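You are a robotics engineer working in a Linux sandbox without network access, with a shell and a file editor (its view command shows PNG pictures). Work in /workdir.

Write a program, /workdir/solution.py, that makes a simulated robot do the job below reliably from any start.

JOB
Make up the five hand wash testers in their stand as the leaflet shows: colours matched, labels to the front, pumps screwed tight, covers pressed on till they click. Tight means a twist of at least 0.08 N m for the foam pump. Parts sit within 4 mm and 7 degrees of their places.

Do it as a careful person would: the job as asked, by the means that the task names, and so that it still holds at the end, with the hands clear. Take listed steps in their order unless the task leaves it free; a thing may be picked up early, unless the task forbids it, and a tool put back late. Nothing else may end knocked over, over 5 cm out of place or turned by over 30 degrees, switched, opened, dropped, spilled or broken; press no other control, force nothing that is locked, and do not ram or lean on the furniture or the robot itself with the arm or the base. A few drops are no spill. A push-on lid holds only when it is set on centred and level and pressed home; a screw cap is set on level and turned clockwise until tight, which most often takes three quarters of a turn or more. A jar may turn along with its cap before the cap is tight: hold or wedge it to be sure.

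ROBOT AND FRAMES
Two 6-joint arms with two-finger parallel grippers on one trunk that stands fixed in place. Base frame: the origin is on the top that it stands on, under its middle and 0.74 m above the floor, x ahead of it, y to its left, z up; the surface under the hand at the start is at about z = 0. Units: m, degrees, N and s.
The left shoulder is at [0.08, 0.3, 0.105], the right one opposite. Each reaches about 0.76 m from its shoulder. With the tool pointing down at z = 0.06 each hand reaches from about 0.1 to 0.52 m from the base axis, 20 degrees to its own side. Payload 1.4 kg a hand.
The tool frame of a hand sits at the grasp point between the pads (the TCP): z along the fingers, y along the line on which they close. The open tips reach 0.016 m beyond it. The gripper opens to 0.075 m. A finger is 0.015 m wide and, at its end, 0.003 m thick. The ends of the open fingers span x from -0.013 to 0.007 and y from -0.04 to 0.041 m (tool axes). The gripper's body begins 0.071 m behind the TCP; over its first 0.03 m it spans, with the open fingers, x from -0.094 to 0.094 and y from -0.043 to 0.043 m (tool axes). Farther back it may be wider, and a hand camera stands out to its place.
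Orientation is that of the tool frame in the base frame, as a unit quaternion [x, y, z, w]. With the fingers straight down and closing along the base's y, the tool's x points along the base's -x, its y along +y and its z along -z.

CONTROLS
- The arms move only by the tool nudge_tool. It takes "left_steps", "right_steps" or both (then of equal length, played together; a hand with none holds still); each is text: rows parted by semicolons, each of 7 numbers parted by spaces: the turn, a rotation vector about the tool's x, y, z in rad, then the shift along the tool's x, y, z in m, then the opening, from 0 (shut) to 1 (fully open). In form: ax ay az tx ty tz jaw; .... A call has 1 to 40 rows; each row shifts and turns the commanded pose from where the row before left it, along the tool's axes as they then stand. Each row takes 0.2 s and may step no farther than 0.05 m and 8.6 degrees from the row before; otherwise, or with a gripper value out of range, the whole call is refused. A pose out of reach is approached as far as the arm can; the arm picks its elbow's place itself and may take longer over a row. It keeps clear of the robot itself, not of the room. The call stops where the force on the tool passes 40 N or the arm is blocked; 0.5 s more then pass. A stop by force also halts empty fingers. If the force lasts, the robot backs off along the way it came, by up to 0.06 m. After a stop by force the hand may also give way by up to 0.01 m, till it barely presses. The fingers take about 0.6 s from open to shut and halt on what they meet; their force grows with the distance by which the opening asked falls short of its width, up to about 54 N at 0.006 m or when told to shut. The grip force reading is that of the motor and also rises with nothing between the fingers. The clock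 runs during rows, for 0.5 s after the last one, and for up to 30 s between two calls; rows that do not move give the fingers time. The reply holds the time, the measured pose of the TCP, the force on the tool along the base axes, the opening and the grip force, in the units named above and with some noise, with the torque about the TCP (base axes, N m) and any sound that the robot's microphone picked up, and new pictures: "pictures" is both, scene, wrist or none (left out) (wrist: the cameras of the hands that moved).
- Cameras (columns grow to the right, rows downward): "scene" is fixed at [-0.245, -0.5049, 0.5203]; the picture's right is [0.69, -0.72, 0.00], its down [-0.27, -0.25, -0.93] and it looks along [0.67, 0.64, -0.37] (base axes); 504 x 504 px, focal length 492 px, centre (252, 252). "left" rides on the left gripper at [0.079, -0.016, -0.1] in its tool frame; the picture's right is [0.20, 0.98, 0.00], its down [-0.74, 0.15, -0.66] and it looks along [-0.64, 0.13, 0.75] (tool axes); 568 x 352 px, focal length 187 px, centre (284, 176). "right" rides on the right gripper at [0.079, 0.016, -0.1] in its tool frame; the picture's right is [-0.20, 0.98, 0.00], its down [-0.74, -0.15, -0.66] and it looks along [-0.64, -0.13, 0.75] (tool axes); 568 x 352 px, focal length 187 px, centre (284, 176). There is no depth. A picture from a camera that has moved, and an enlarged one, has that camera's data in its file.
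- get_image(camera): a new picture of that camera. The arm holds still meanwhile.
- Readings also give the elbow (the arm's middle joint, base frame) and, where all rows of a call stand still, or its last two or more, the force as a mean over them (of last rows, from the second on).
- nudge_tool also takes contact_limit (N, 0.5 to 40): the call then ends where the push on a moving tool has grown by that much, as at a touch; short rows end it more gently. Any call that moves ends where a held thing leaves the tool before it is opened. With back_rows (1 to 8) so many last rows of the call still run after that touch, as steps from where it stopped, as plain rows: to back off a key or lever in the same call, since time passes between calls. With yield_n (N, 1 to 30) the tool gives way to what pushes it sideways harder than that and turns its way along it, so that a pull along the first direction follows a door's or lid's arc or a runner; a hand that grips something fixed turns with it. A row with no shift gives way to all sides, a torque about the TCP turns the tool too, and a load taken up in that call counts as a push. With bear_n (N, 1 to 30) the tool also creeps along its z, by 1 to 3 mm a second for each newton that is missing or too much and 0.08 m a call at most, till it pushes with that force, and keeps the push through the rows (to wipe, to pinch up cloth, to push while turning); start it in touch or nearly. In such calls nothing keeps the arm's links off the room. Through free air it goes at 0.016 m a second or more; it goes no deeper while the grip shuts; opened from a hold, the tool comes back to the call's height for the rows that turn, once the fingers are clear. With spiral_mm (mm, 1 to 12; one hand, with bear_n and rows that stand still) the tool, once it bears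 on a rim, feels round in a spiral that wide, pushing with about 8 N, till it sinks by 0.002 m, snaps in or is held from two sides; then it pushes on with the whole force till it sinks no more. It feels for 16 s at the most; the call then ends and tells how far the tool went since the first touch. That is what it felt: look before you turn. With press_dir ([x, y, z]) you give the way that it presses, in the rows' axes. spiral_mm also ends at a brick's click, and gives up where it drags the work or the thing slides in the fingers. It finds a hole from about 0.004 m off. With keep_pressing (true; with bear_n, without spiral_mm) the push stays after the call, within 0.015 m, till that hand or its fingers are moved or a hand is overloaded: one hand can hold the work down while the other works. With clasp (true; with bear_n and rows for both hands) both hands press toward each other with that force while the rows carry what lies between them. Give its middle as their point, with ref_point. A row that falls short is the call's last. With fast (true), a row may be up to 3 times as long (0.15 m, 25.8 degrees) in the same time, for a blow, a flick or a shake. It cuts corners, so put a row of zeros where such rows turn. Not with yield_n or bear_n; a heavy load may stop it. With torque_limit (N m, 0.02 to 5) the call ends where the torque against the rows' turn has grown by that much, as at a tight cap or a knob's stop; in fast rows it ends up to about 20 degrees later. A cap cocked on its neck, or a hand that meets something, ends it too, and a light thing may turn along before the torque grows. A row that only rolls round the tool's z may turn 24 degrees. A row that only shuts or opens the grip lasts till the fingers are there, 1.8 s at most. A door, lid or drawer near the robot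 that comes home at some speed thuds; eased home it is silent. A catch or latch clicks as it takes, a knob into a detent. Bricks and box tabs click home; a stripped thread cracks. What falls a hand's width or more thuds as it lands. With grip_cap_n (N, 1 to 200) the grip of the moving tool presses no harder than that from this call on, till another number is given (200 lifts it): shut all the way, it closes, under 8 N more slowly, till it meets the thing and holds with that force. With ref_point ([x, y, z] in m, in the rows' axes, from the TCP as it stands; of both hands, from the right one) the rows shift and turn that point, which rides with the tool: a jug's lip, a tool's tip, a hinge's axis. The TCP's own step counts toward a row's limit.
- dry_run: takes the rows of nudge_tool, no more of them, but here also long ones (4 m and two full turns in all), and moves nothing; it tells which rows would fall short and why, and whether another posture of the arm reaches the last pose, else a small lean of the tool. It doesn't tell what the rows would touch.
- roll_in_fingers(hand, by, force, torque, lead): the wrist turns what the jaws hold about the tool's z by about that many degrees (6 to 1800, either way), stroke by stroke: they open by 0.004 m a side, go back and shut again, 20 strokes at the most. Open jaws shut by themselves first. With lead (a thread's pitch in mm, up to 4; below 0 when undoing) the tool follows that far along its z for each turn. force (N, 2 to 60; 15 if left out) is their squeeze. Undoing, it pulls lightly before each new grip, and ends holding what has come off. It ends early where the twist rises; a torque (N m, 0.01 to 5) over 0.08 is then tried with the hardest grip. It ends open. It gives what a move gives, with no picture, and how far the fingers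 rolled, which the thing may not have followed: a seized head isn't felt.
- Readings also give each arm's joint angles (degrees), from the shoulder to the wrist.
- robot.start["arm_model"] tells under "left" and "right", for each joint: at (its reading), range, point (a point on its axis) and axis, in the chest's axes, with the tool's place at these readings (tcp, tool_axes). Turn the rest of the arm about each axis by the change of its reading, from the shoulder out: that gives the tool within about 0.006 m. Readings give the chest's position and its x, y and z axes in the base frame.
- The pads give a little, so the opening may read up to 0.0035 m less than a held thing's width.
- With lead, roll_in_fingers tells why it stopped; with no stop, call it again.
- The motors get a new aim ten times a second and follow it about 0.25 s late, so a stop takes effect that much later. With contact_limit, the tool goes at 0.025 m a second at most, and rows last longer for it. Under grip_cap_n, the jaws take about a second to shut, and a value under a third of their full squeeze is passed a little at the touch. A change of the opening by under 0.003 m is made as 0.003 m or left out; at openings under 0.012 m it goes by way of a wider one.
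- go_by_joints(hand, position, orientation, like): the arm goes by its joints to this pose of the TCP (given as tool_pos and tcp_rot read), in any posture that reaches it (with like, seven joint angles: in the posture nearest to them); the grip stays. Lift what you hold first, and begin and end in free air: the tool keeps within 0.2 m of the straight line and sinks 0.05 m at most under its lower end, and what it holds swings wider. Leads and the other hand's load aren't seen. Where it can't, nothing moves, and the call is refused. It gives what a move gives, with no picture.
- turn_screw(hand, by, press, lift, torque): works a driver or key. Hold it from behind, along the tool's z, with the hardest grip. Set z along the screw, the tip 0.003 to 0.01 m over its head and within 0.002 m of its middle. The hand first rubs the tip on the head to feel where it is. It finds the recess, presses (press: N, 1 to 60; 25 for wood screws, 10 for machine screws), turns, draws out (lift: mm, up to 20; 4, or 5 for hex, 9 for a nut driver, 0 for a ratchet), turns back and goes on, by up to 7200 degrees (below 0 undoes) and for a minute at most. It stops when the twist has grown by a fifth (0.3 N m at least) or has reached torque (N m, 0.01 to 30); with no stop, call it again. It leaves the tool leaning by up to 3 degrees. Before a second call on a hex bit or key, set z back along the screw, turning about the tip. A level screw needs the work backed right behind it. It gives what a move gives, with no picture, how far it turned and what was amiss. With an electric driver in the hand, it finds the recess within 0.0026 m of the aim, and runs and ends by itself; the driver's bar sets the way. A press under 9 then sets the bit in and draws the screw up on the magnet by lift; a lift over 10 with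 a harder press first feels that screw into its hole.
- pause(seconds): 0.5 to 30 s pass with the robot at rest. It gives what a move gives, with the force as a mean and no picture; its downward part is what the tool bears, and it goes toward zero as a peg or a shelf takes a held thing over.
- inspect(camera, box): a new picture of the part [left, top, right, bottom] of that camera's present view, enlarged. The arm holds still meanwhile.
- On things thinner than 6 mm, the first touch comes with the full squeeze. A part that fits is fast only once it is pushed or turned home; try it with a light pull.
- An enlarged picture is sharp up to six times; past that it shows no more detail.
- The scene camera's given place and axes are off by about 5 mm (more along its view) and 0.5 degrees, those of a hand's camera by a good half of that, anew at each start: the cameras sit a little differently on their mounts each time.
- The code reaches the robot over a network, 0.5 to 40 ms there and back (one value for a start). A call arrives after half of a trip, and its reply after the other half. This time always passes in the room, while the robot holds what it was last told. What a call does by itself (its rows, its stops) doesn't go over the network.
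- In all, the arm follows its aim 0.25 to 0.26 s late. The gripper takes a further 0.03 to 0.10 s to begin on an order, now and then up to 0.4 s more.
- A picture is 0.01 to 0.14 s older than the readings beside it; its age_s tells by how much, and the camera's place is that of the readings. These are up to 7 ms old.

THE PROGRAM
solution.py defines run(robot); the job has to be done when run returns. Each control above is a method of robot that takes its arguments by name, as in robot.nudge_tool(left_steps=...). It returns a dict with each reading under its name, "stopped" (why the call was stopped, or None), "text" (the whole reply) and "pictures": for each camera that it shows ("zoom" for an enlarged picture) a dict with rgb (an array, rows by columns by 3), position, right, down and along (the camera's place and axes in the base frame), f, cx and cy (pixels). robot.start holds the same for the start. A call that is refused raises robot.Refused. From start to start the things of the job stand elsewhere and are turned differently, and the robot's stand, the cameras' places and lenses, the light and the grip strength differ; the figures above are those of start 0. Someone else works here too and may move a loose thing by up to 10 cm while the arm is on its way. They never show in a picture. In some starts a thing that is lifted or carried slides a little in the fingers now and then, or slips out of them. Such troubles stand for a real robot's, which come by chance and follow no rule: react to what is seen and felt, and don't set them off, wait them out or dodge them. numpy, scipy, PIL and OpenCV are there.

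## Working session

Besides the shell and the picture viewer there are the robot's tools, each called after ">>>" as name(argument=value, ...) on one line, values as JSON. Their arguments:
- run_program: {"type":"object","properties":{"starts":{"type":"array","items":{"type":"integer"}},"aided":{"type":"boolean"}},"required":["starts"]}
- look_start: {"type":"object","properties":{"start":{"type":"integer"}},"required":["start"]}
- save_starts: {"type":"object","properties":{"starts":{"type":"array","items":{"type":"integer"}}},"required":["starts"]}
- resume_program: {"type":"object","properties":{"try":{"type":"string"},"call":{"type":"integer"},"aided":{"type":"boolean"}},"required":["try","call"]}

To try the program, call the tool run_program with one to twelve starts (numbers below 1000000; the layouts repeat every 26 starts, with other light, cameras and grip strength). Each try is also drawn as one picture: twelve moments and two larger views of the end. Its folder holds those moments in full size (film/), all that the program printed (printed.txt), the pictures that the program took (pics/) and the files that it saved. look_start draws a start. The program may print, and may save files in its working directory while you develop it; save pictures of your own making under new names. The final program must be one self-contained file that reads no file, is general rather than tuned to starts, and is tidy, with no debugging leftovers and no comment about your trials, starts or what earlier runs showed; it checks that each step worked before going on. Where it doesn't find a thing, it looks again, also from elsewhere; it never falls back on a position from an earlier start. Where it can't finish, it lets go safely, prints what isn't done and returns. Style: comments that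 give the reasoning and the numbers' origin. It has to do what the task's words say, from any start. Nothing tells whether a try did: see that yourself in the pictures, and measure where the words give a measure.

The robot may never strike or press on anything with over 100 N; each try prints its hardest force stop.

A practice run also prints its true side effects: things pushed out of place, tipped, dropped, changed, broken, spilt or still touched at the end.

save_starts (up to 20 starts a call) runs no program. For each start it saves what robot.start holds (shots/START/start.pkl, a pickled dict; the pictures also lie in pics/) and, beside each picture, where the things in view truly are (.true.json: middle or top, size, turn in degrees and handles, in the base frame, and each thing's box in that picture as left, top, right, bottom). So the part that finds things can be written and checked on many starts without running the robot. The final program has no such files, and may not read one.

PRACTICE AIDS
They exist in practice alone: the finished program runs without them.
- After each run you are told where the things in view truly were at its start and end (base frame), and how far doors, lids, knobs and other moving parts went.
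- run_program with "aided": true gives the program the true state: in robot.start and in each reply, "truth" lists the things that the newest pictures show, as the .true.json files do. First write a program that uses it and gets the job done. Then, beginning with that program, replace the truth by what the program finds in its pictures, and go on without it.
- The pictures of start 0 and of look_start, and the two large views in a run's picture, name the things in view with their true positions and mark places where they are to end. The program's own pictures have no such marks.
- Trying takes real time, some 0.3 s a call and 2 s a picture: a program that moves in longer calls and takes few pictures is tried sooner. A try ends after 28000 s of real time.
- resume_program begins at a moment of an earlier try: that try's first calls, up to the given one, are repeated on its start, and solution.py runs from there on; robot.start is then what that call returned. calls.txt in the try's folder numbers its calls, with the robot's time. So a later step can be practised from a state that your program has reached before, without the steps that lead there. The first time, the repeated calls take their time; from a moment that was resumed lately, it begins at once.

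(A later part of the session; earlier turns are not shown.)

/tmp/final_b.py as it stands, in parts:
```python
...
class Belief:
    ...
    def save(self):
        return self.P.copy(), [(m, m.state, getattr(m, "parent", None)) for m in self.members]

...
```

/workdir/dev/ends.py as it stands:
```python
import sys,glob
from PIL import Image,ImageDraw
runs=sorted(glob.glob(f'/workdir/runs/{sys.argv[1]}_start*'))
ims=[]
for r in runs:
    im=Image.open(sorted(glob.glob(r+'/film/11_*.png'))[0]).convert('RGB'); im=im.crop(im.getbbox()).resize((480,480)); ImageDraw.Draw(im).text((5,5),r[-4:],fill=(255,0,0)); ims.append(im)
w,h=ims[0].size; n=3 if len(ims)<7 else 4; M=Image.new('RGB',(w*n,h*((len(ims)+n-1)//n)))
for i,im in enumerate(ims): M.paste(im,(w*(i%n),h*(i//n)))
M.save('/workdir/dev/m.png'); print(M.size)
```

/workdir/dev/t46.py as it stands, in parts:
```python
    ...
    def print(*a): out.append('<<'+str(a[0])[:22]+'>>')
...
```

View /workdir/dev/m.png

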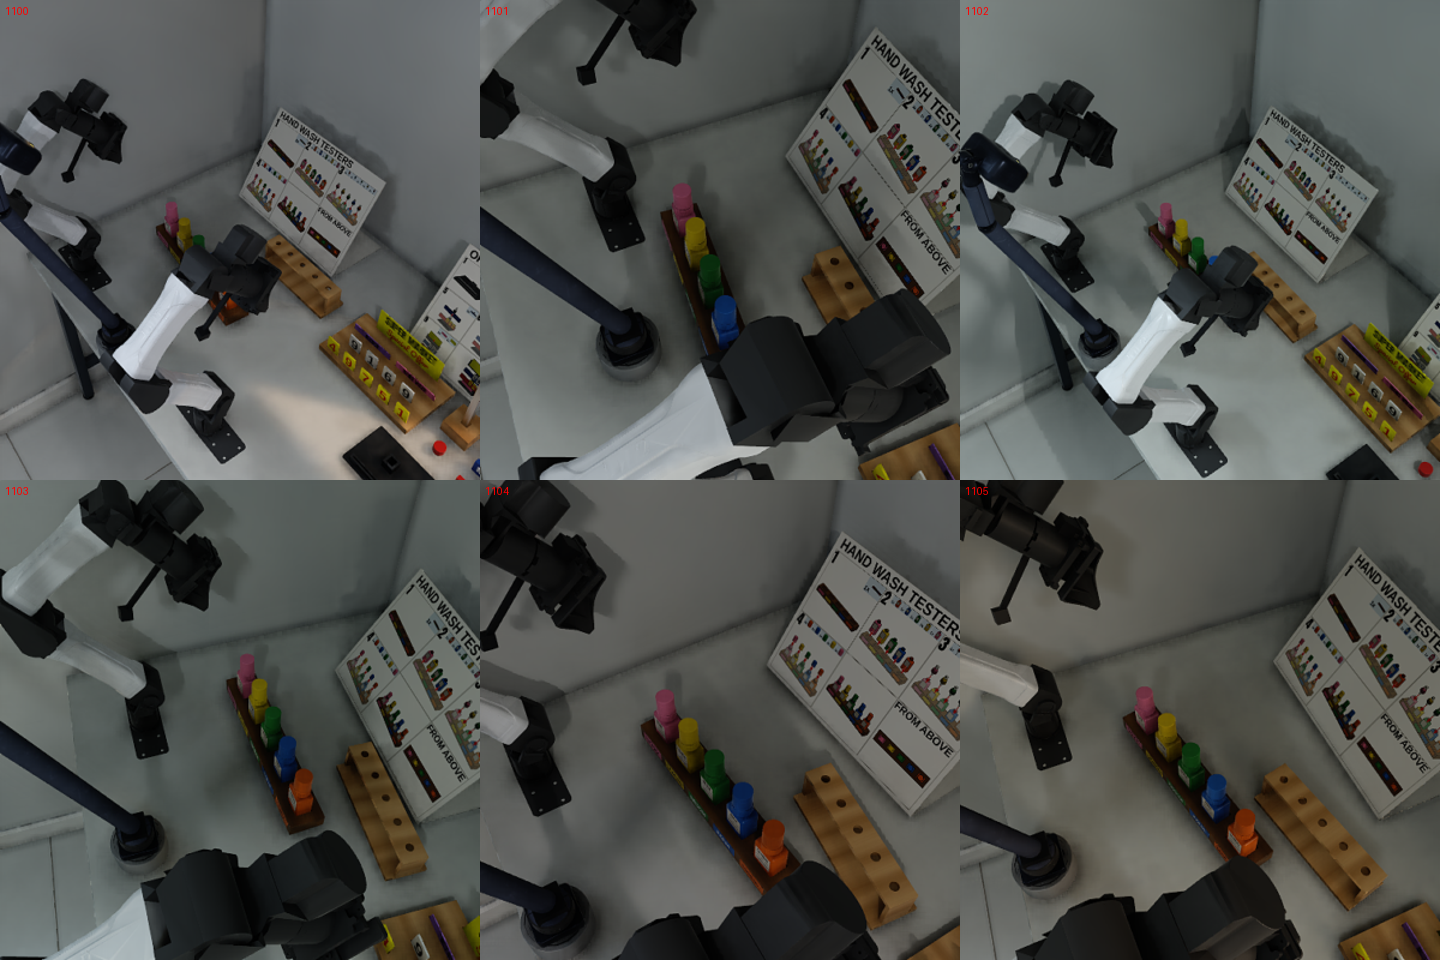

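>>> run_program(starts=[1106,1107,1108,1109,1110,1111,1112,1113,1114,1115])

```text
start 1106: the program ran to its end; ended at 1494 s after 1131 calls; force stops 0; side effects: none; picture: runs/058_start1106/film.png
truly, at the start (base frame, m): tester stand middle [0.205, 0.035, 0.017], turned -91.0 degrees; tester bottle middle [0.422, 0.324, 0.044], turned -78.0 degrees; tester bottle middle [0.236, 0.381, 0.044], turned 112.0 degrees; tester bottle middle [0.407, 0.122, 0.044], turned -87.0 degrees; tester bottle middle [0.488, 0.376, 0.044], turned 133.0 degrees; tester bottle middle [0.402, 0.24, 0.044], turned 37.0 degrees; foam pump middle [0.361, -0.062, 0.065], turned -93.0 degrees; pump cover middle [0.276, 0.229, 0.017], turned 82.0 degrees; foam pump middle [0.365, -0.256, 0.022], turned 34.0 degrees; pump cover middle [0.283, 0.173, 0.017], turned 69.0 degrees; foam pump middle [0.363, -0.012, 0.065], turned 7.0 degrees; pump cover middle [0.317, 0.293, 0.017], turned 74.0 degrees; foam pump middle [0.358, -0.112, 0.065], turned 57.0 degrees; pump cover middle [0.331, 0.102, 0.017], turned 75.0 degrees; foam pump middle [0.356, -0.162, 0.065], turned 107.0 degrees; pump cover middle [0.352, 0.376, 0.017], turned 159.0 degrees
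truly, at the end (base frame, m): tester stand middle [0.205, 0.035, 0.017], turned -91.0 degrees; tester bottle middle [0.207, 0.186, 0.052], turned -90.0 degrees; tester bottle middle [0.206, 0.111, 0.052], turned -91.0 degrees; tester bottle middle [0.205, 0.035, 0.052], turned -89.0 degrees; tester bottle middle [0.204, -0.041, 0.052], turned -90.0 degrees; tester bottle middle [0.204, -0.118, 0.052], turned -91.0 degrees; foam pump middle [0.207, 0.186, 0.075], turned 141.0 degrees; pump cover middle [0.207, 0.186, 0.116], turned 59.0 degrees; foam pump middle [0.206, 0.111, 0.075], turned 61.0 degrees; pump cover middle [0.206, 0.111, 0.116], turned 69.0 degrees; foam pump middle [0.205, 0.035, 0.075], turned 9.0 degrees; pump cover middle [0.205, 0.035, 0.116], turned -4.0 degrees; foam pump middle [0.204, -0.041, 0.075], turned 66.0 degrees; pump cover middle [0.204, -0.041, 0.116], turned -20.0 degrees; foam pump middle [0.204, -0.118, 0.075], turned 106.0 degrees; pump cover middle [0.204, -0.118, 0.116], turned 82.0 degrees
All five testers are made up.

start 1107: the program ran to its end; ended at 1366 s after 1059 calls; force stops 0; side effects: none; picture: runs/058_start1107/film.png
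truly, at the start (base frame, m): tester stand middle [0.223, 0.166, 0.017], turned -92.0 degrees; tester bottle middle [0.311, 0.064, 0.044], turned 136.0 degrees; tester bottle middle [0.416, 0.389, 0.044], turned -28.0 degrees; tester bottle middle [0.352, 0.15, 0.044], turned -6.0 degrees; tester bottle middle [0.406, 0.295, 0.044], turned 118.0 degrees; tester bottle middle [0.172, 0.417, 0.044], turned 89.0 degrees; foam pump middle [0.406, 0.036, 0.065], turned -91.0 degrees; pump cover middle [0.335, 0.332, 0.017], turned 85.0 degrees; foam pump middle [0.383, -0.178, 0.018], turned -155.0 degrees; pump cover middle [0.335, 0.258, 0.017], turned -37.0 degrees; foam pump middle [0.407, 0.086, 0.065], turned 9.0 degrees; pump cover middle [0.317, 0.39, 0.017], turned 82.0 degrees; foam pump middle [0.405, -0.014, 0.065], turned 59.0 degrees; pump cover middle [0.347, 0.203, 0.017], turned 96.0 degrees; foam pump middle [0.404, -0.064, 0.065], turned 109.0 degrees; pump cover middle [0.361, 0.459, 0.017], turned -173.0 degrees
truly, at the end (base frame, m): tester stand middle [0.223, 0.166, 0.017], turned -92.0 degrees; tester bottle middle [0.227, 0.318, 0.052], turned -90.0 degrees; tester bottle middle [0.225, 0.242, 0.052], turned -90.0 degrees; tester bottle middle [0.223, 0.166, 0.052], turned -90.0 degrees; tester bottle middle [0.22, 0.09, 0.052], turned -90.0 degrees; tester bottle middle [0.218, 0.014, 0.052], turned -93.0 degrees; foam pump middle [0.227, 0.318, 0.075], turned -23.0 degrees; pump cover middle [0.227, 0.318, 0.116], turned 34.0 degrees; foam pump middle [0.225, 0.242, 0.075], turned -97.0 degrees; pump cover middle [0.225, 0.242, 0.116], turned 8.0 degrees; foam pump middle [0.223, 0.166, 0.075], turned -3.0 degrees; pump cover middle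 [0.223, 0.166, 0.116], turned 27.0 degrees; foam pump middle [0.22, 0.09, 0.075], turned 46.0 degrees; pump cover middle [0.22, 0.09, 0.116], turned 97.0 degrees; foam pump middle [0.218, 0.014, 0.075], turned 118.0 degrees; pump cover middle [0.218, 0.014, 0.116], turned 121.0 degrees
All five testers are made up.

start 1108: the program ran to its end; ended at 1514 s after 1148 calls; force stops 0; side effects: none; picture: runs/058_start1108/film.png
truly, at the start (base frame, m): tester stand middle [0.242, 0.087, 0.017], turned -104.0 degrees; tester bottle middle [0.481, 0.092, 0.044], turned 16.0 degrees; tester bottle middle [0.448, 0.333, 0.044], turned -100.0 degrees; tester bottle middle [0.533, 0.333, 0.044], turned 143.0 degrees; tester bottle middle [0.445, 0.251, 0.044], turned 144.0 degrees; foam pump middle [0.457, -0.08, 0.065], turned -98.0 degrees; pump cover middle [0.414, 0.189, 0.017], turned 87.0 degrees; foam pump middle [0.436, -0.229, 0.065], turned -48.0 degrees; pump cover middle [0.36, 0.223, 0.017], turned -65.0 degrees; foam pump middle [0.464, -0.031, 0.065], turned 2.0 degrees; pump cover middle [0.361, 0.329, 0.017], turned 89.0 degrees; foam pump middle [0.45, -0.13, 0.065], turned 52.0 degrees; pump cover middle [0.368, 0.053, 0.017], turned -93.0 degrees; foam pump middle [0.443, -0.179, 0.065], turned 102.0 degrees; pump cover middle [0.292, 0.356, 0.017], turned -123.0 degrees; figure four tile middle [0.36, -0.328, 0.032], turned -90.0 degrees
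truly, at the end (base frame, m): tester stand middle [0.242, 0.087, 0.017], turned -104.0 degrees; tester bottle middle [0.279, 0.234, 0.052], turned -104.0 degrees; tester bottle middle [0.261, 0.16, 0.052], turned -104.0 degrees; tester bottle middle [0.243, 0.087, 0.052], turned -104.0 degrees; tester bottle middle [0.224, 0.013, 0.052], turned -103.0 degrees; tester bottle middle [0.206, -0.061, 0.052], turned -103.0 degrees; foam pump middle [0.279, 0.234, 0.075], turned -92.0 degrees; pump cover middle [0.279, 0.234, 0.116], turned 158.0 degrees; foam pump middle [0.261, 0.16, 0.075], turned -155.0 degrees; pump cover middle [0.261, 0.16, 0.116], turned -64.0 degrees; foam pump middle [0.243, 0.087, 0.075], turned -10.0 degrees; pump cover middle [0.243, 0.087, 0.116], turned 41.0 degrees; foam pump middle [0.224, 0.013, 0.075], turned 55.0 degrees; pump cover middle [0.224, 0.013, 0.116], turned -152.0 degrees; foam pump middle [0.206, -0.061, 0.075], turned 103.0 degrees; pump cover middle [0.206, -0.061, 0.116], turned -146.0 degrees
the green cover is not as it was
All five testers are made up.

start 1109: the program ran to its end; ended at 1466 s after 1148 calls; force stops 0; side effects: none; picture: runs/058_start1109/film.png
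truly, at the start (base frame, m): tester stand middle [0.226, 0.069, 0.017], turned -89.0 degrees; tester bottle middle [0.414, 0.138, 0.044], turned 115.0 degrees; tester bottle middle [0.217, 0.373, 0.044], turned 110.0 degrees; tester bottle middle [0.323, 0.097, 0.044], turned 145.0 degrees; tester bottle middle [0.392, 0.323, 0.044], turned -170.0 degrees; tester bottle middle [0.399, 0.262, 0.044], turned -83.0 degrees; foam pump middle [0.363, -0.099, 0.065], turned -93.0 degrees; pump cover middle [0.245, 0.302, 0.017], turned 76.0 degrees; foam pump middle [0.355, -0.249, 0.065], turned -43.0 degrees; pump cover middle [0.324, 0.172, 0.017], turned 86.0 degrees; foam pump middle [0.366, -0.049, 0.065], turned 7.0 degrees; pump cover middle [0.323, 0.27, 0.017], turned 95.0 degrees; foam pump middle [0.361, -0.149, 0.065], turned 57.0 degrees; pump cover middle [0.36, 0.028, 0.017], turned 116.0 degrees; foam pump middle [0.358, -0.199, 0.065], turned 107.0 degrees; pump cover middle [0.351, 0.389, 0.017], turned 89.0 degrees
truly, at the end (base frame, m): tester stand middle [0.226, 0.069, 0.017], turned -89.0 degrees; tester bottle middle [0.225, 0.222, 0.052], turned -88.0 degrees; tester bottle middle [0.225, 0.145, 0.052], turned -90.0 degrees; tester bottle middle [0.227, 0.069, 0.052], turned -89.0 degrees; tester bottle middle [0.227, -0.007, 0.052], turned -90.0 degrees; tester bottle middle [0.229, -0.082, 0.052], turned -89.0 degrees; foam pump middle [0.225, 0.222, 0.075], turned -78.0 degrees; pump cover middle [0.225, 0.222, 0.116], turned 9.0 degrees; foam pump middle [0.225, 0.145, 0.075], turned -33.0 degrees; pump cover middle [0.225, 0.145, 0.116], turned 103.0 degrees; foam pump middle [0.227, 0.069, 0.075], turned 13.0 degrees; pump cover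 middle [0.227, 0.069, 0.116], turned 44.0 degrees; foam pump middle [0.227, -0.007, 0.075], turned 3.0 degrees; pump cover middle [0.227, -0.007, 0.116], turned 152.0 degrees; foam pump middle [0.229, -0.082, 0.075], turned 38.0 degrees; pump cover middle [0.229, -0.082, 0.116], turned -61.0 degrees
All five testers are made up.

start 1110: the program ran to its end; ended at 1617 s after 1265 calls; force stops 0; side effects: none; picture: runs/058_start1110/film.png
truly, at the start (base frame, m): tester stand middle [0.215, 0.16, 0.017], turned -85.0 degrees; tester bottle middle [0.344, 0.448, 0.044], turned 31.0 degrees; tester bottle middle [0.489, 0.462, 0.044], turned 127.0 degrees; tester bottle middle [0.422, 0.246, 0.044], turned -56.0 degrees; tester bottle middle [0.391, 0.345, 0.044], turned -40.0 degrees; tester bottle middle [0.163, 0.42, 0.044], turned 65.0 degrees; foam pump middle [0.382, 0.04, 0.065], turned -92.0 degrees; pump cover middle [0.302, 0.328, 0.017], turned -112.0 degrees; foam pump middle [0.376, -0.11, 0.065], turned -42.0 degrees; pump cover middle [0.353, 0.152, 0.017], turned 102.0 degrees; foam pump middle [0.383, 0.09, 0.065], turned 8.0 degrees; pump cover middle [0.249, 0.397, 0.017], turned 93.0 degrees; foam pump middle [0.38, -0.01, 0.065], turned 58.0 degrees; pump cover middle [0.349, 0.213, 0.017], turned 121.0 degrees; foam pump middle [0.378, -0.06, 0.065], turned 108.0 degrees; pump cover middle [0.251, 0.471, 0.017], turned -1.0 degrees
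truly, at the end (base frame, m): tester stand middle [0.215, 0.16, 0.017], turned -85.0 degrees; tester bottle middle [0.202, 0.312, 0.052], turned -84.0 degrees; tester bottle middle [0.209, 0.236, 0.052], turned -84.0 degrees; tester bottle middle [0.215, 0.16, 0.052], turned -85.0 degrees; tester bottle middle [0.221, 0.085, 0.052], turned -84.0 degrees; foam pump middle [0.202, 0.312, 0.075], turned -89.0 degrees; pump cover middle [0.202, 0.312, 0.116], turned 162.0 degrees; foam pump middle [0.209, 0.236, 0.075], turned -40.0 degrees; pump cover middle [0.209, 0.236, 0.116], turned 135.0 degrees; foam pump middle [0.215, 0.16, 0.075], turned 10.0 degrees; pump cover middle [0.215, 0.16, 0.116], turned 81.0 degrees; foam pump middle [0.221, 0.085, 0.075], turned 40.0 degrees; pump cover middle [0.221, 0.085, 0.116], turned 68.0 degrees; figure seven tile middle [0.31, -0.34, 0.032], turned -90.0 degrees; figure four tile middle [0.31, -0.228, 0.032], turned -90.0 degrees; figure five tile middle [0.31, -0.396, 0.032], turned -90.0 degrees
the right arm was held up
the pink cover is not as it was
All five testers are made up.

start 1111: the program ran to its end; ended at 1635 s after 1282 calls; force stops 0; side effects: none; picture: runs/058_start1111/film.png
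truly, at the start (base frame, m): tester stand middle [0.29, 0.117, 0.017], turned -90.0 degrees; tester bottle middle [0.197, 0.078, 0.044], turned -124.0 degrees; tester bottle middle [0.245, 0.353, 0.044], turned -80.0 degrees; tester bottle middle [0.466, 0.112, 0.044], turned 135.0 degrees; tester bottle middle [0.335, 0.42, 0.044], turned 180.0 degrees; tester bottle middle [0.566, 0.344, 0.044], turned 48.0 degrees; foam pump middle [0.468, -0.073, 0.065], turned -90.0 degrees; pump cover middle [0.411, 0.214, 0.017], turned 88.0 degrees; foam pump middle [0.445, -0.277, 0.02], turned -87.0 degrees; pump cover middle [0.385, 0.155, 0.017], turned 96.0 degrees; foam pump middle [0.468, -0.023, 0.065], turned 10.0 degrees; pump cover middle [0.415, 0.279, 0.017], turned -178.0 degrees; foam pump middle [0.468, -0.123, 0.065], turned 60.0 degrees; pump cover middle [0.42, 0.049, 0.017], turned 75.0 degrees; foam pump middle [0.469, -0.173, 0.065], turned 110.0 degrees; pump cover middle [0.393, 0.38, 0.017], turned 26.0 degrees
truly, at the end (base frame, m): tester stand middle [0.29, 0.117, 0.017], turned -90.0 degrees; tester bottle middle [0.29, 0.268, 0.052], turned -89.0 degrees; tester bottle middle [0.29, 0.192, 0.052], turned -90.0 degrees; tester bottle middle [0.29, 0.117, 0.052], turned -90.0 degrees; tester bottle middle [0.289, 0.041, 0.052], turned -90.0 degrees; tester bottle middle [0.288, -0.036, 0.052], turned -90.0 degrees; foam pump middle [0.29, 0.268, 0.075], turned 32.0 degrees; pump cover middle [0.29, 0.268, 0.116], turned -168.0 degrees; foam pump middle [0.29, 0.192, 0.075], turned -129.0 degrees; pump cover middle [0.29, 0.192, 0.116], turned 142.0 degrees; foam pump middle [0.29, 0.117, 0.075], turned -35.0 degrees; pump cover middle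 [0.29, 0.117, 0.116], turned -105.0 degrees; foam pump middle [0.289, 0.041, 0.075], turned 75.0 degrees; pump cover middle [0.289, 0.041, 0.116], turned 174.0 degrees; foam pump middle [0.288, -0.036, 0.075], turned 122.0 degrees; pump cover middle [0.288, -0.036, 0.116], turned -20.0 degrees
All five testers are made up.

start 1112: the program ran to its end; ended at 2006 s after 1483 calls; force stops 0; side effects: none; picture: runs/058_start1112/film.png
truly, at the start (base frame, m): tester stand middle [0.297, 0.045, 0.017], turned -92.0 degrees; tester bottle middle [0.498, 0.226, 0.044], turned 36.0 degrees; tester bottle middle [0.523, 0.325, 0.044], turned -30.0 degrees; tester bottle middle [0.29, 0.33, 0.044], turned -29.0 degrees; tester bottle middle [0.516, 0.12, 0.044], turned 32.0 degrees; tester bottle middle [0.354, 0.407, 0.044], turned 178.0 degrees; foam pump middle [0.5, -0.055, 0.065], turned -90.0 degrees; pump cover middle [0.414, 0.213, 0.017], turned 83.0 degrees; foam pump middle [0.473, -0.257, 0.022], turned -152.0 degrees; pump cover middle [0.383, 0.158, 0.017], turned 113.0 degrees; foam pump middle [0.5, -0.005, 0.065], turned 10.0 degrees; pump cover middle [0.375, 0.303, 0.017], turned 76.0 degrees; foam pump middle [0.5, -0.105, 0.065], turned 60.0 degrees; pump cover middle [0.409, 0.1, 0.017], turned 99.0 degrees; foam pump middle [0.5, -0.155, 0.065], turned 110.0 degrees; pump cover middle [0.458, 0.371, 0.017], turned 80.0 degrees
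truly, at the end (base frame, m): tester stand middle [0.297, 0.045, 0.017], turned -92.0 degrees; tester bottle middle [0.303, 0.198, 0.052], turned -92.0 degrees; tester bottle middle [0.301, 0.121, 0.052], turned -92.0 degrees; tester bottle middle [0.298, 0.046, 0.052], turned -92.0 degrees; tester bottle middle [0.294, -0.031, 0.052], turned -92.0 degrees; tester bottle middle [0.292, -0.107, 0.052], turned -92.0 degrees; foam pump middle [0.303, 0.198, 0.075], turned -118.0 degrees; pump cover middle [0.303, 0.198, 0.116], turned 85.0 degrees; foam pump middle [0.301, 0.121, 0.075], turned 77.0 degrees; pump cover middle [0.301, 0.121, 0.116], turned 153.0 degrees; foam pump middle [0.298, 0.046, 0.075], turned -26.0 degrees; pump cover middle [0.298, 0.046, 0.116], turned 45.0 degrees; foam pump middle [0.294, -0.031, 0.075], turned 104.0 degrees; pump cover middle [0.294, -0.031, 0.116], turned 161.0 degrees; foam pump middle [0.292, -0.107, 0.075], turned 144.0 degrees; pump cover middle [0.292, -0.107, 0.116], turned -39.0 degrees
the left arm stopped: stopped in row 7 (left hand): the held thing left the tool; the commanded pose is now the measured one
All five testers are made up.

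start 1113: the program ran to its end; ended at 1452 s after 1055 calls; force stops 0; side effects: none; picture: runs/058_start1113/film.png
truly, at the start (base frame, m): tester stand middle [0.258, 0.066, 0.017], turned -97.0 degrees; tester bottle middle [0.464, 0.366, 0.044], turned 151.0 degrees; tester bottle middle [0.468, 0.29, 0.044], turned -81.0 degrees; tester bottle middle [0.384, 0.037, 0.044], turned 20.0 degrees; tester bottle middle [0.543, 0.345, 0.044], turned -141.0 degrees; tester bottle middle [0.462, 0.069, 0.044], turned 11.0 degrees; foam pump middle [0.406, -0.091, 0.065], turned -82.0 degrees; pump cover middle [0.397, 0.221, 0.017], turned 75.0 degrees; foam pump middle [0.426, -0.239, 0.065], turned -32.0 degrees; pump cover middle [0.352, 0.155, 0.017], turned 85.0 degrees; foam pump middle [0.399, -0.041, 0.065], turned 18.0 degrees; pump cover middle [0.456, 0.192, 0.017], turned 95.0 degrees; foam pump middle [0.412, -0.14, 0.065], turned 68.0 degrees; pump cover middle [0.361, 0.101, 0.017], turned 103.0 degrees; foam pump middle [0.419, -0.19, 0.065], turned 118.0 degrees; pump cover middle [0.299, 0.308, 0.017], turned 107.0 degrees
truly, at the end (base frame, m): tester stand middle [0.258, 0.066, 0.017], turned -97.0 degrees; tester bottle middle [0.277, 0.217, 0.052], turned -96.0 degrees; tester bottle middle [0.267, 0.141, 0.052], turned -96.0 degrees; tester bottle middle [0.257, 0.066, 0.052], turned -97.0 degrees; tester bottle middle [0.248, -0.01, 0.052], turned -97.0 degrees; tester bottle middle [0.239, -0.084, 0.052], turned -97.0 degrees; foam pump middle [0.277, 0.217, 0.075], turned -117.0 degrees; pump cover middle [0.277, 0.217, 0.116], turned 87.0 degrees; foam pump middle [0.267, 0.141, 0.075], turned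 -39.0 degrees; pump cover middle [0.267, 0.141, 0.116], turned 149.0 degrees; foam pump middle [0.257, 0.066, 0.075], turned 15.0 degrees; pump cover middle [0.257, 0.066, 0.116], turned 25.0 degrees; foam pump middle [0.248, -0.01, 0.075], turned 75.0 degrees; pump cover middle [0.248, -0.01, 0.116], turned 117.0 degrees; foam pump middle [0.239, -0.084, 0.075], turned 127.0 degrees; pump cover middle [0.239, -0.084, 0.116], turned 70.0 degrees
the green cover is not as it was
All five testers are made up.

start 1114: the program ran to its end; ended at 1518 s after 1124 calls; force stops 0; side effects: none; picture: runs/058_start1114/film.png
truly, at the start (base frame, m): tester stand middle [0.202, 0.044, 0.017], turned -80.0 degrees; tester bottle middle [0.41, 0.151, 0.044], turned -102.0 degrees; tester bottle middle [0.479, 0.378, 0.044], turned -34.0 degrees; tester bottle middle [0.314, -0.019, 0.044], turned -49.0 degrees; tester bottle middle [0.4, 0.332, 0.044], turned -34.0 degrees; tester bottle middle [0.406, 0.23, 0.044], turned -135.0 degrees; foam pump middle [0.414, -0.036, 0.065], turned -88.0 degrees; pump cover middle [0.277, 0.29, 0.017], turned 117.0 degrees; foam pump middle [0.418, -0.186, 0.065], turned -38.0 degrees; pump cover middle [0.301, 0.17, 0.017], turned 93.0 degrees; foam pump middle [0.413, 0.014, 0.065], turned 12.0 degrees; pump cover middle [0.332, 0.225, 0.017], turned 107.0 degrees; foam pump middle [0.416, -0.086, 0.065], turned 62.0 degrees; pump cover middle [0.341, 0.094, 0.017], turned -140.0 degrees; foam pump middle [0.417, -0.136, 0.065], turned 112.0 degrees; pump cover middle [0.237, 0.392, 0.017], turned 100.0 degrees
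truly, at the end (base frame, m): tester stand middle [0.202, 0.044, 0.017], turned -80.0 degrees; tester bottle middle [0.176, 0.193, 0.052], turned -81.0 degrees; tester bottle middle [0.189, 0.118, 0.052], turned -81.0 degrees; tester bottle middle [0.202, 0.044, 0.052], turned -79.0 degrees; tester bottle middle [0.215, -0.032, 0.052], turned -80.0 degrees; tester bottle middle [0.228, -0.106, 0.052], turned -80.0 degrees; foam pump middle [0.176, 0.193, 0.075], turned 163.0 degrees; pump cover middle [0.176, 0.193, 0.116], turned 71.0 degrees; foam pump middle [0.189, 0.118, 0.075], turned -127.0 degrees; pump cover middle [0.189, 0.118, 0.116], turned 89.0 degrees; foam pump middle [0.202, 0.044, 0.075], turned 24.0 degrees; pump cover middle [0.202, 0.044, 0.116], turned 80.0 degrees; foam pump middle [0.215, -0.032, 0.075], turned 7.0 degrees; pump cover middle [0.215, -0.032, 0.116], turned -169.0 degrees; foam pump middle [0.228, -0.106, 0.075], turned 114.0 degrees; pump cover middle [0.228, -0.106, 0.116], turned 148.0 degrees
All five testers are made up.

start 1115: the program ran to its end; ended at 1498 s after 1100 calls; force stops 0; side effects: none; picture: runs/058_start1115/film.png
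truly, at the start (base frame, m): tester stand middle [0.196, 0.062, 0.017], turned 93.0 degrees; tester bottle middle [0.334, 0.144, 0.044], turned -89.0 degrees; tester bottle middle [0.467, 0.372, 0.044], turned -158.0 degrees; tester bottle middle [0.338, 0.076, 0.044], turned -83.0 degrees; tester bottle middle [0.083, 0.095, 0.044], turned 59.0 degrees; tester bottle middle [0.357, 0.265, 0.044], turned -82.0 degrees; foam pump middle [0.321, -0.053, 0.065], turned -95.0 degrees; pump cover middle [0.229, 0.299, 0.017], turned -144.0 degrees; foam pump middle [0.307, -0.202, 0.065], turned -45.0 degrees; pump cover middle [0.285, 0.216, 0.017], turned 64.0 degrees; foam pump middle [0.326, -0.003, 0.065], turned 5.0 degrees; pump cover middle [0.295, 0.274, 0.017], turned 76.0 degrees; pump cover middle [0.279, 0.104, 0.017], turned -146.0 degrees; foam pump middle [0.312, -0.153, 0.065], turned 105.0 degrees; pump cover middle [0.37, 0.329, 0.017], turned 79.0 degrees; name card middle [0.352, -0.37, 0.021], turned -90.0 degrees
truly, at the end (base frame, m): tester stand middle [0.196, 0.062, 0.017], turned 93.0 degrees; tester bottle middle [0.203, -0.09, 0.052], turned 92.0 degrees; tester bottle middle [0.2, -0.013, 0.052], turned 93.0 degrees; tester bottle middle [0.196, 0.062, 0.052], turned 94.0 degrees; tester bottle middle [0.193, 0.138, 0.052], turned 93.0 degrees; tester bottle middle [0.189, 0.213, 0.052], turned 94.0 degrees; foam pump middle [0.203, -0.09, 0.075], turned -94.0 degrees; pump cover middle [0.203, -0.09, 0.116], turned -115.0 degrees; foam pump middle [0.2, -0.013, 0.075], turned -40.0 degrees; pump cover middle [0.2, -0.013, 0.116], turned 62.0 degrees; foam pump middle [0.196, 0.062, 0.075], turned -61.0 degrees; pump cover middle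 [0.196, 0.062, 0.116], turned -75.0 degrees; foam pump middle [0.193, 0.138, 0.075], turned 41.0 degrees; pump cover middle [0.193, 0.138, 0.116], turned -104.0 degrees; foam pump middle [0.189, 0.213, 0.075], turned 96.0 degrees; pump cover middle [0.189, 0.213, 0.116], turned -2.0 degrees
All five testers are made up.
```

```bash
cd /workdir && cmp solution.py /tmp/final_b.py && echo same; python3 dev/ends.py 058; ls runs/058_start1110/pics | grep png | tail -8; ls runs/058_start1112/film; head -3 runs/058_start1112/calls.txt | cut -c1-200; grep -n -i "left the tool\|thud" runs/058_start1112/calls.txt | cut -c1-200 | head; tail -5 runs/058_start1110/calls.txt | cut -c1-160
```

```text
same
(1920, 1440)
982_zoom.png
985_zoom.png
986_zoom.png
987_zoom.png
990_left.png
992_zoom.png
993_zoom.png
994_zoom.png
00_0s.png
01_72s.png
02_131s.png
03_199s.png
04_308s.png
05_477s.png
06_736s.png
07_957s.png
08_1190s.png
09_1394s.png
10_1716s.png
11_2006s.png
1 0.8 s go_by_joints
2 3.8 s nudge_tool
3 4.5 s go_by_joints
1261 1609.9 s inspect
1262 1610.8 s dry_run
1263 1614.7 s nudge_tool
1264 1614.9 s dry_run
1265 1616.8 s nudge_tool
```

View /workdir/dev/m.png

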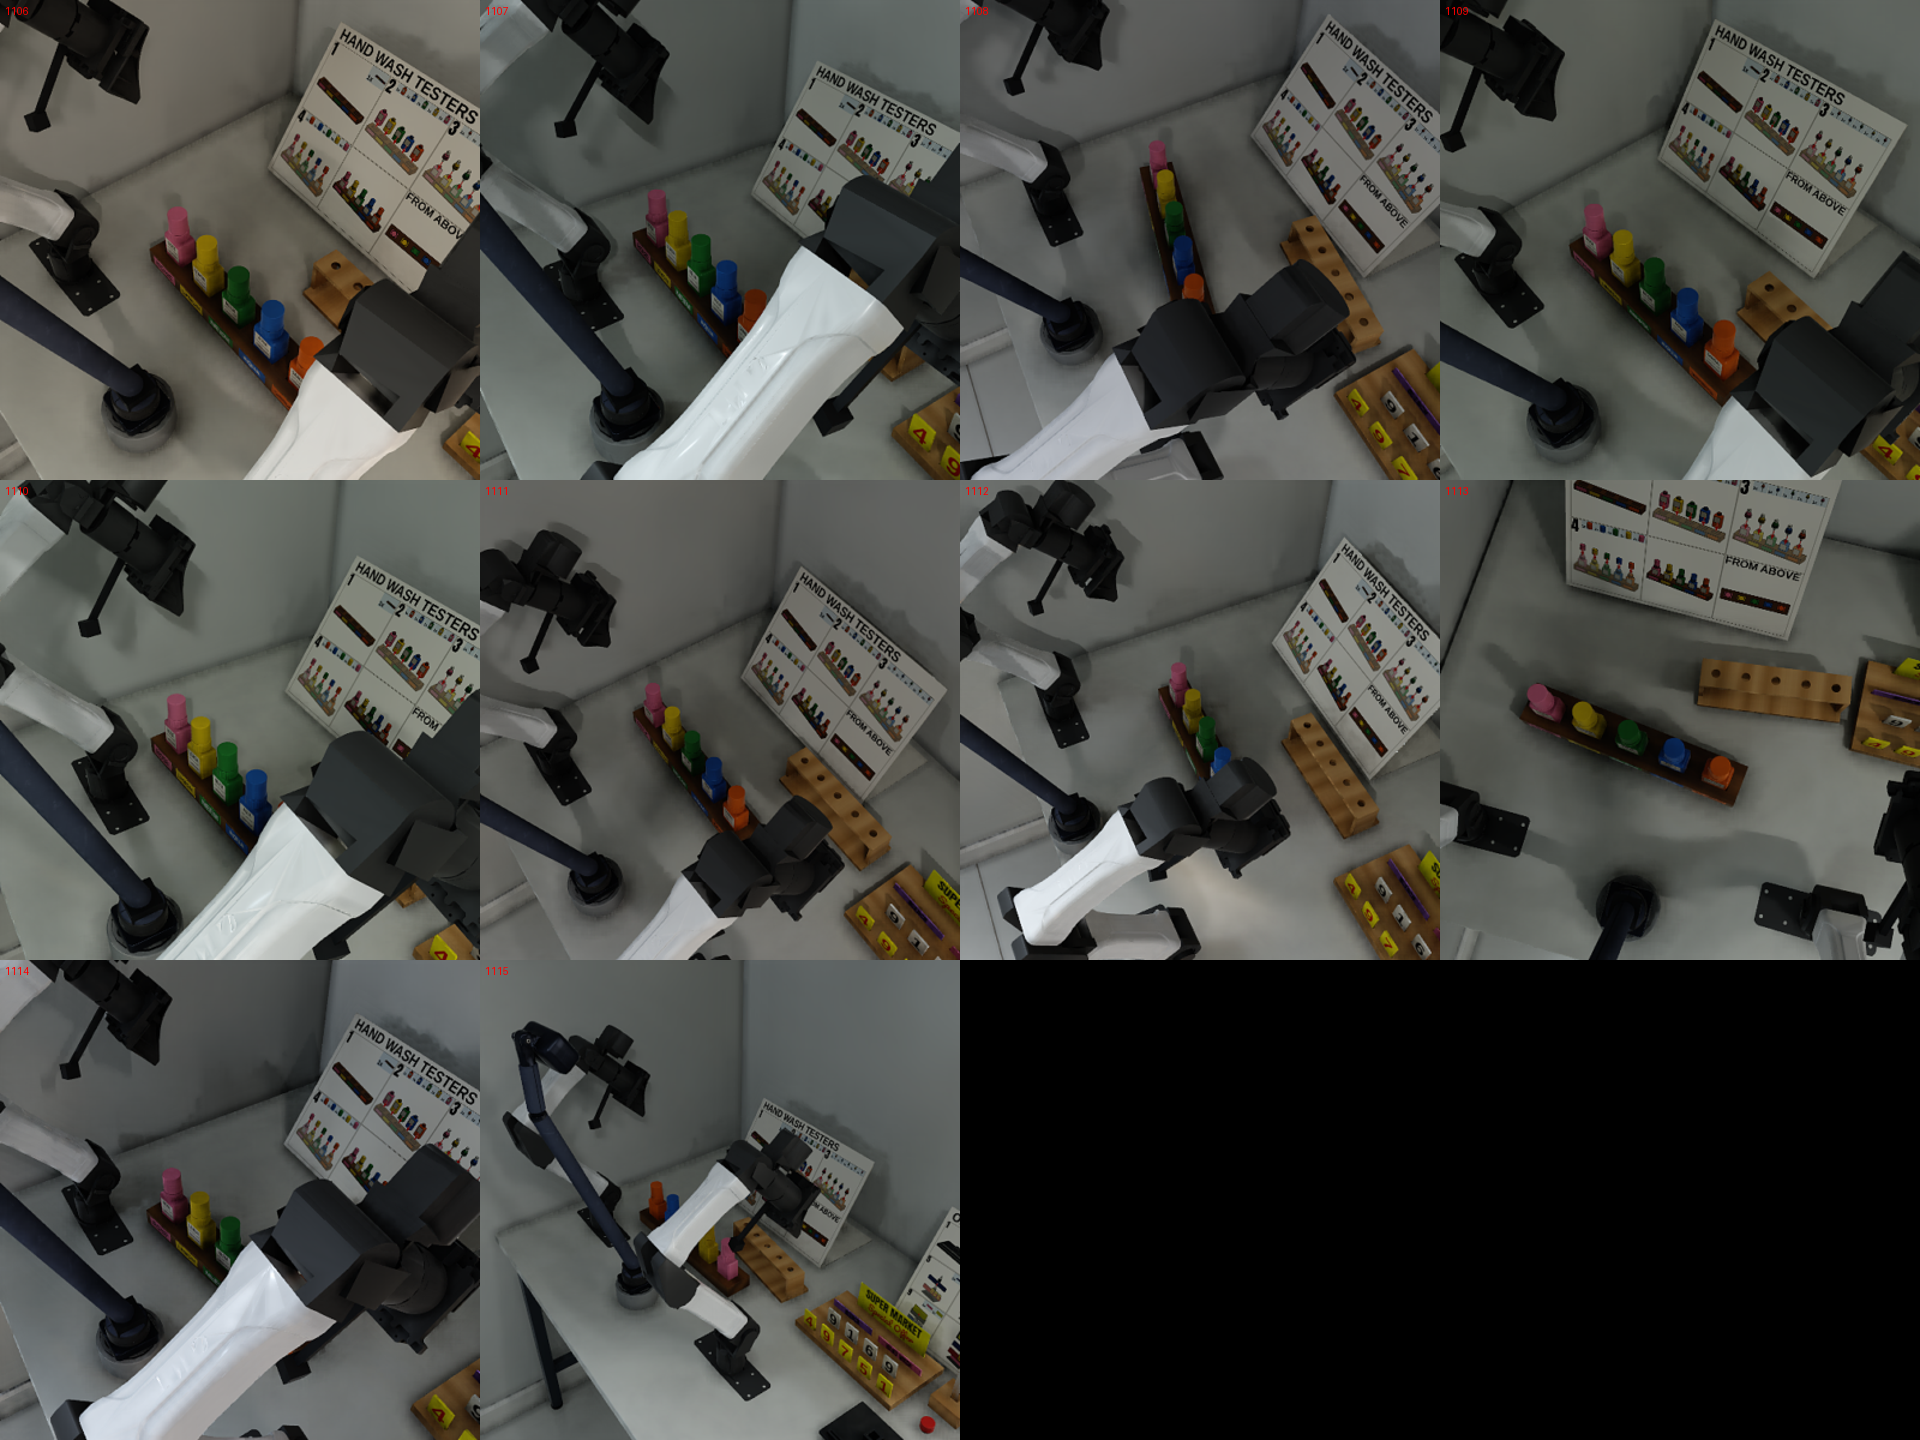

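View /workdir/runs/058_start1110/film.png

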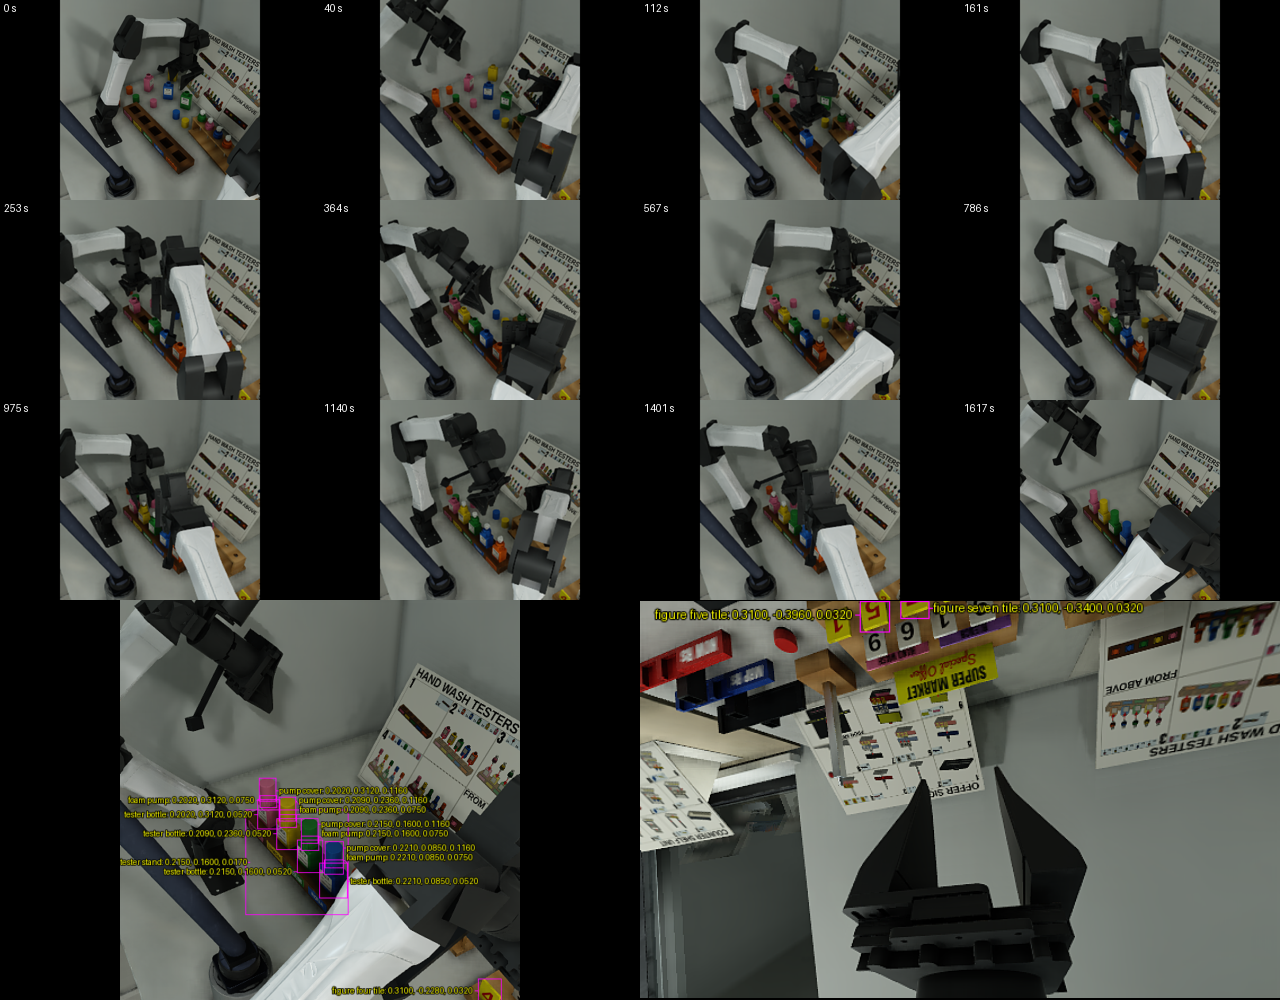

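View /workdir/runs/058_start1112/film.png

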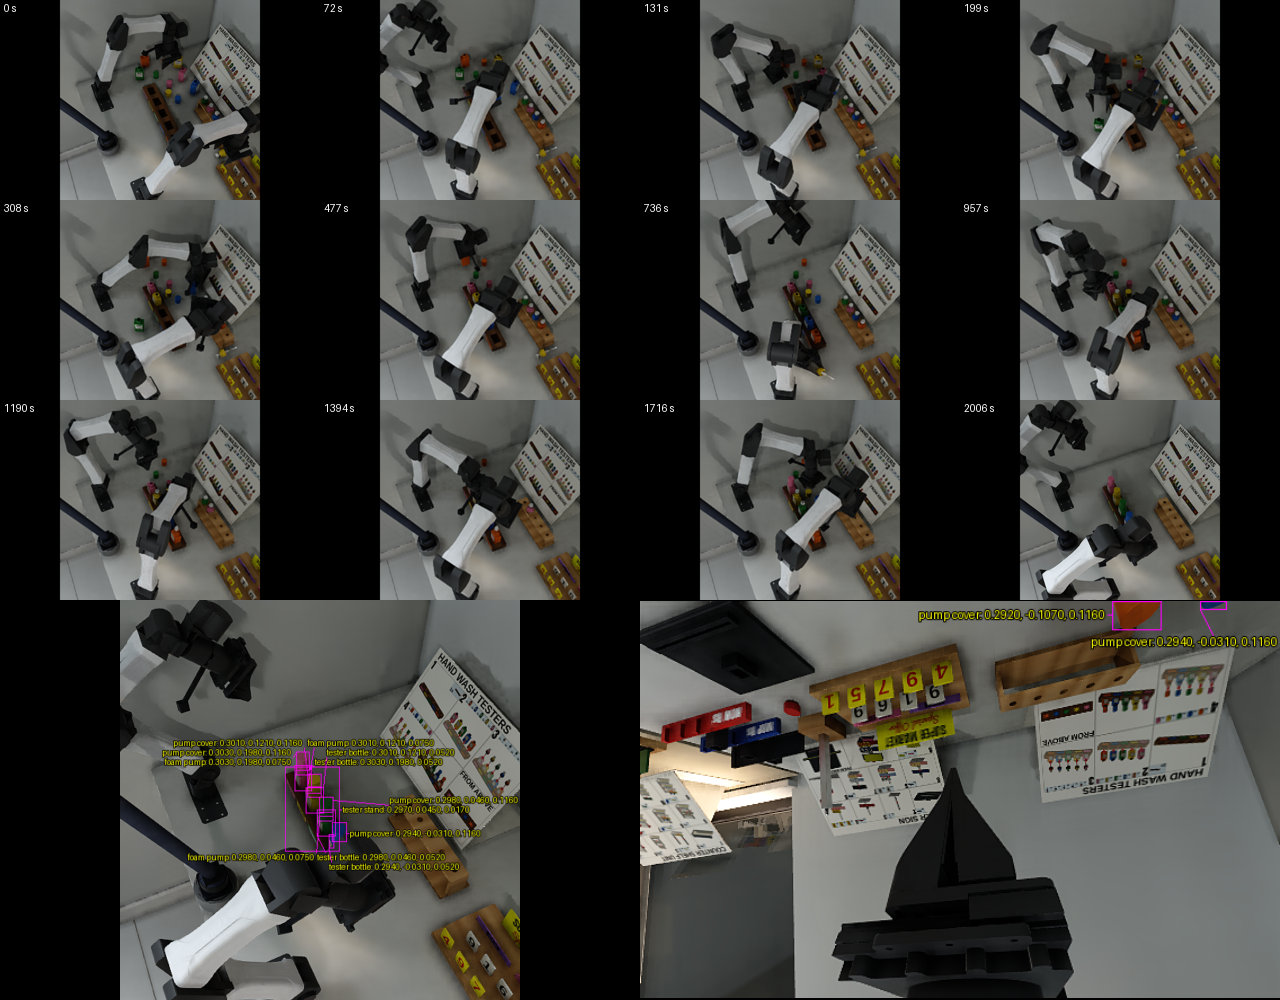

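```bash
cd /workdir && python3 - <<'EOF'
import glob,os,re
from PIL import Image,ImageDraw
fs=sorted(glob.glob('runs/058_start1110/pics/*.png'),key=lambda f:int(os.path.basename(f).split('_')[0]))
print(len(fs),[os.path.basename(f) for f in fs[-12:]])
M=Image.new('RGB',(4*400,3*300))
for i,f in enumerate(fs[-12:]):
    im=Image.open(f).convert('RGB'); im.thumbnail((400,300)); ImageDraw.Draw(im).text((4,4),os.path.basename(f),fill=(255,0,0)); M.paste(im,(400*(i%4),300*(i//4)))
M.save('dev/m.png')
# 1112: runs of get_image calls mark a look round
L=[l.split() for l in open('runs/058_start1112/calls.txt')]
print(len(glob.glob('runs/058_start1112/pics/*.png')))
run=[]
for l in L:
    if l[3]=='get_image': run.append(l)
    elif l[3]=='inspect' or l[3]=='pause':
        if len(run)>=3: print('whole pictures',len(run),'calls',run[0][0],run[-1][0],'t',run[0][1],run[-1][1])
        run=[]
EOF
```

```text
666 ['1297_zoom.png', '1298_zoom.png', '1301_zoom.png', '1302_zoom.png', '1303_zoom.png', '1306_left.png', '1308_zoom.png', '1309_zoom.png', '1310_zoom.png', '1318_zoom.png', '1319_zoom.png', '1320_zoom.png']
744
whole pictures 11 calls 7 37 t 9.5 79.0
whole pictures 6 calls 54 67 t 93.2 114.4
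whole pictures 4 calls 270 277 t 343.5 352.4
whole pictures 5 calls 321 331 t 413.5 429.8
whole pictures 3 calls 591 596 t 778.8 784.2
whole pictures 3 calls 724 729 t 974.0 979.0
```

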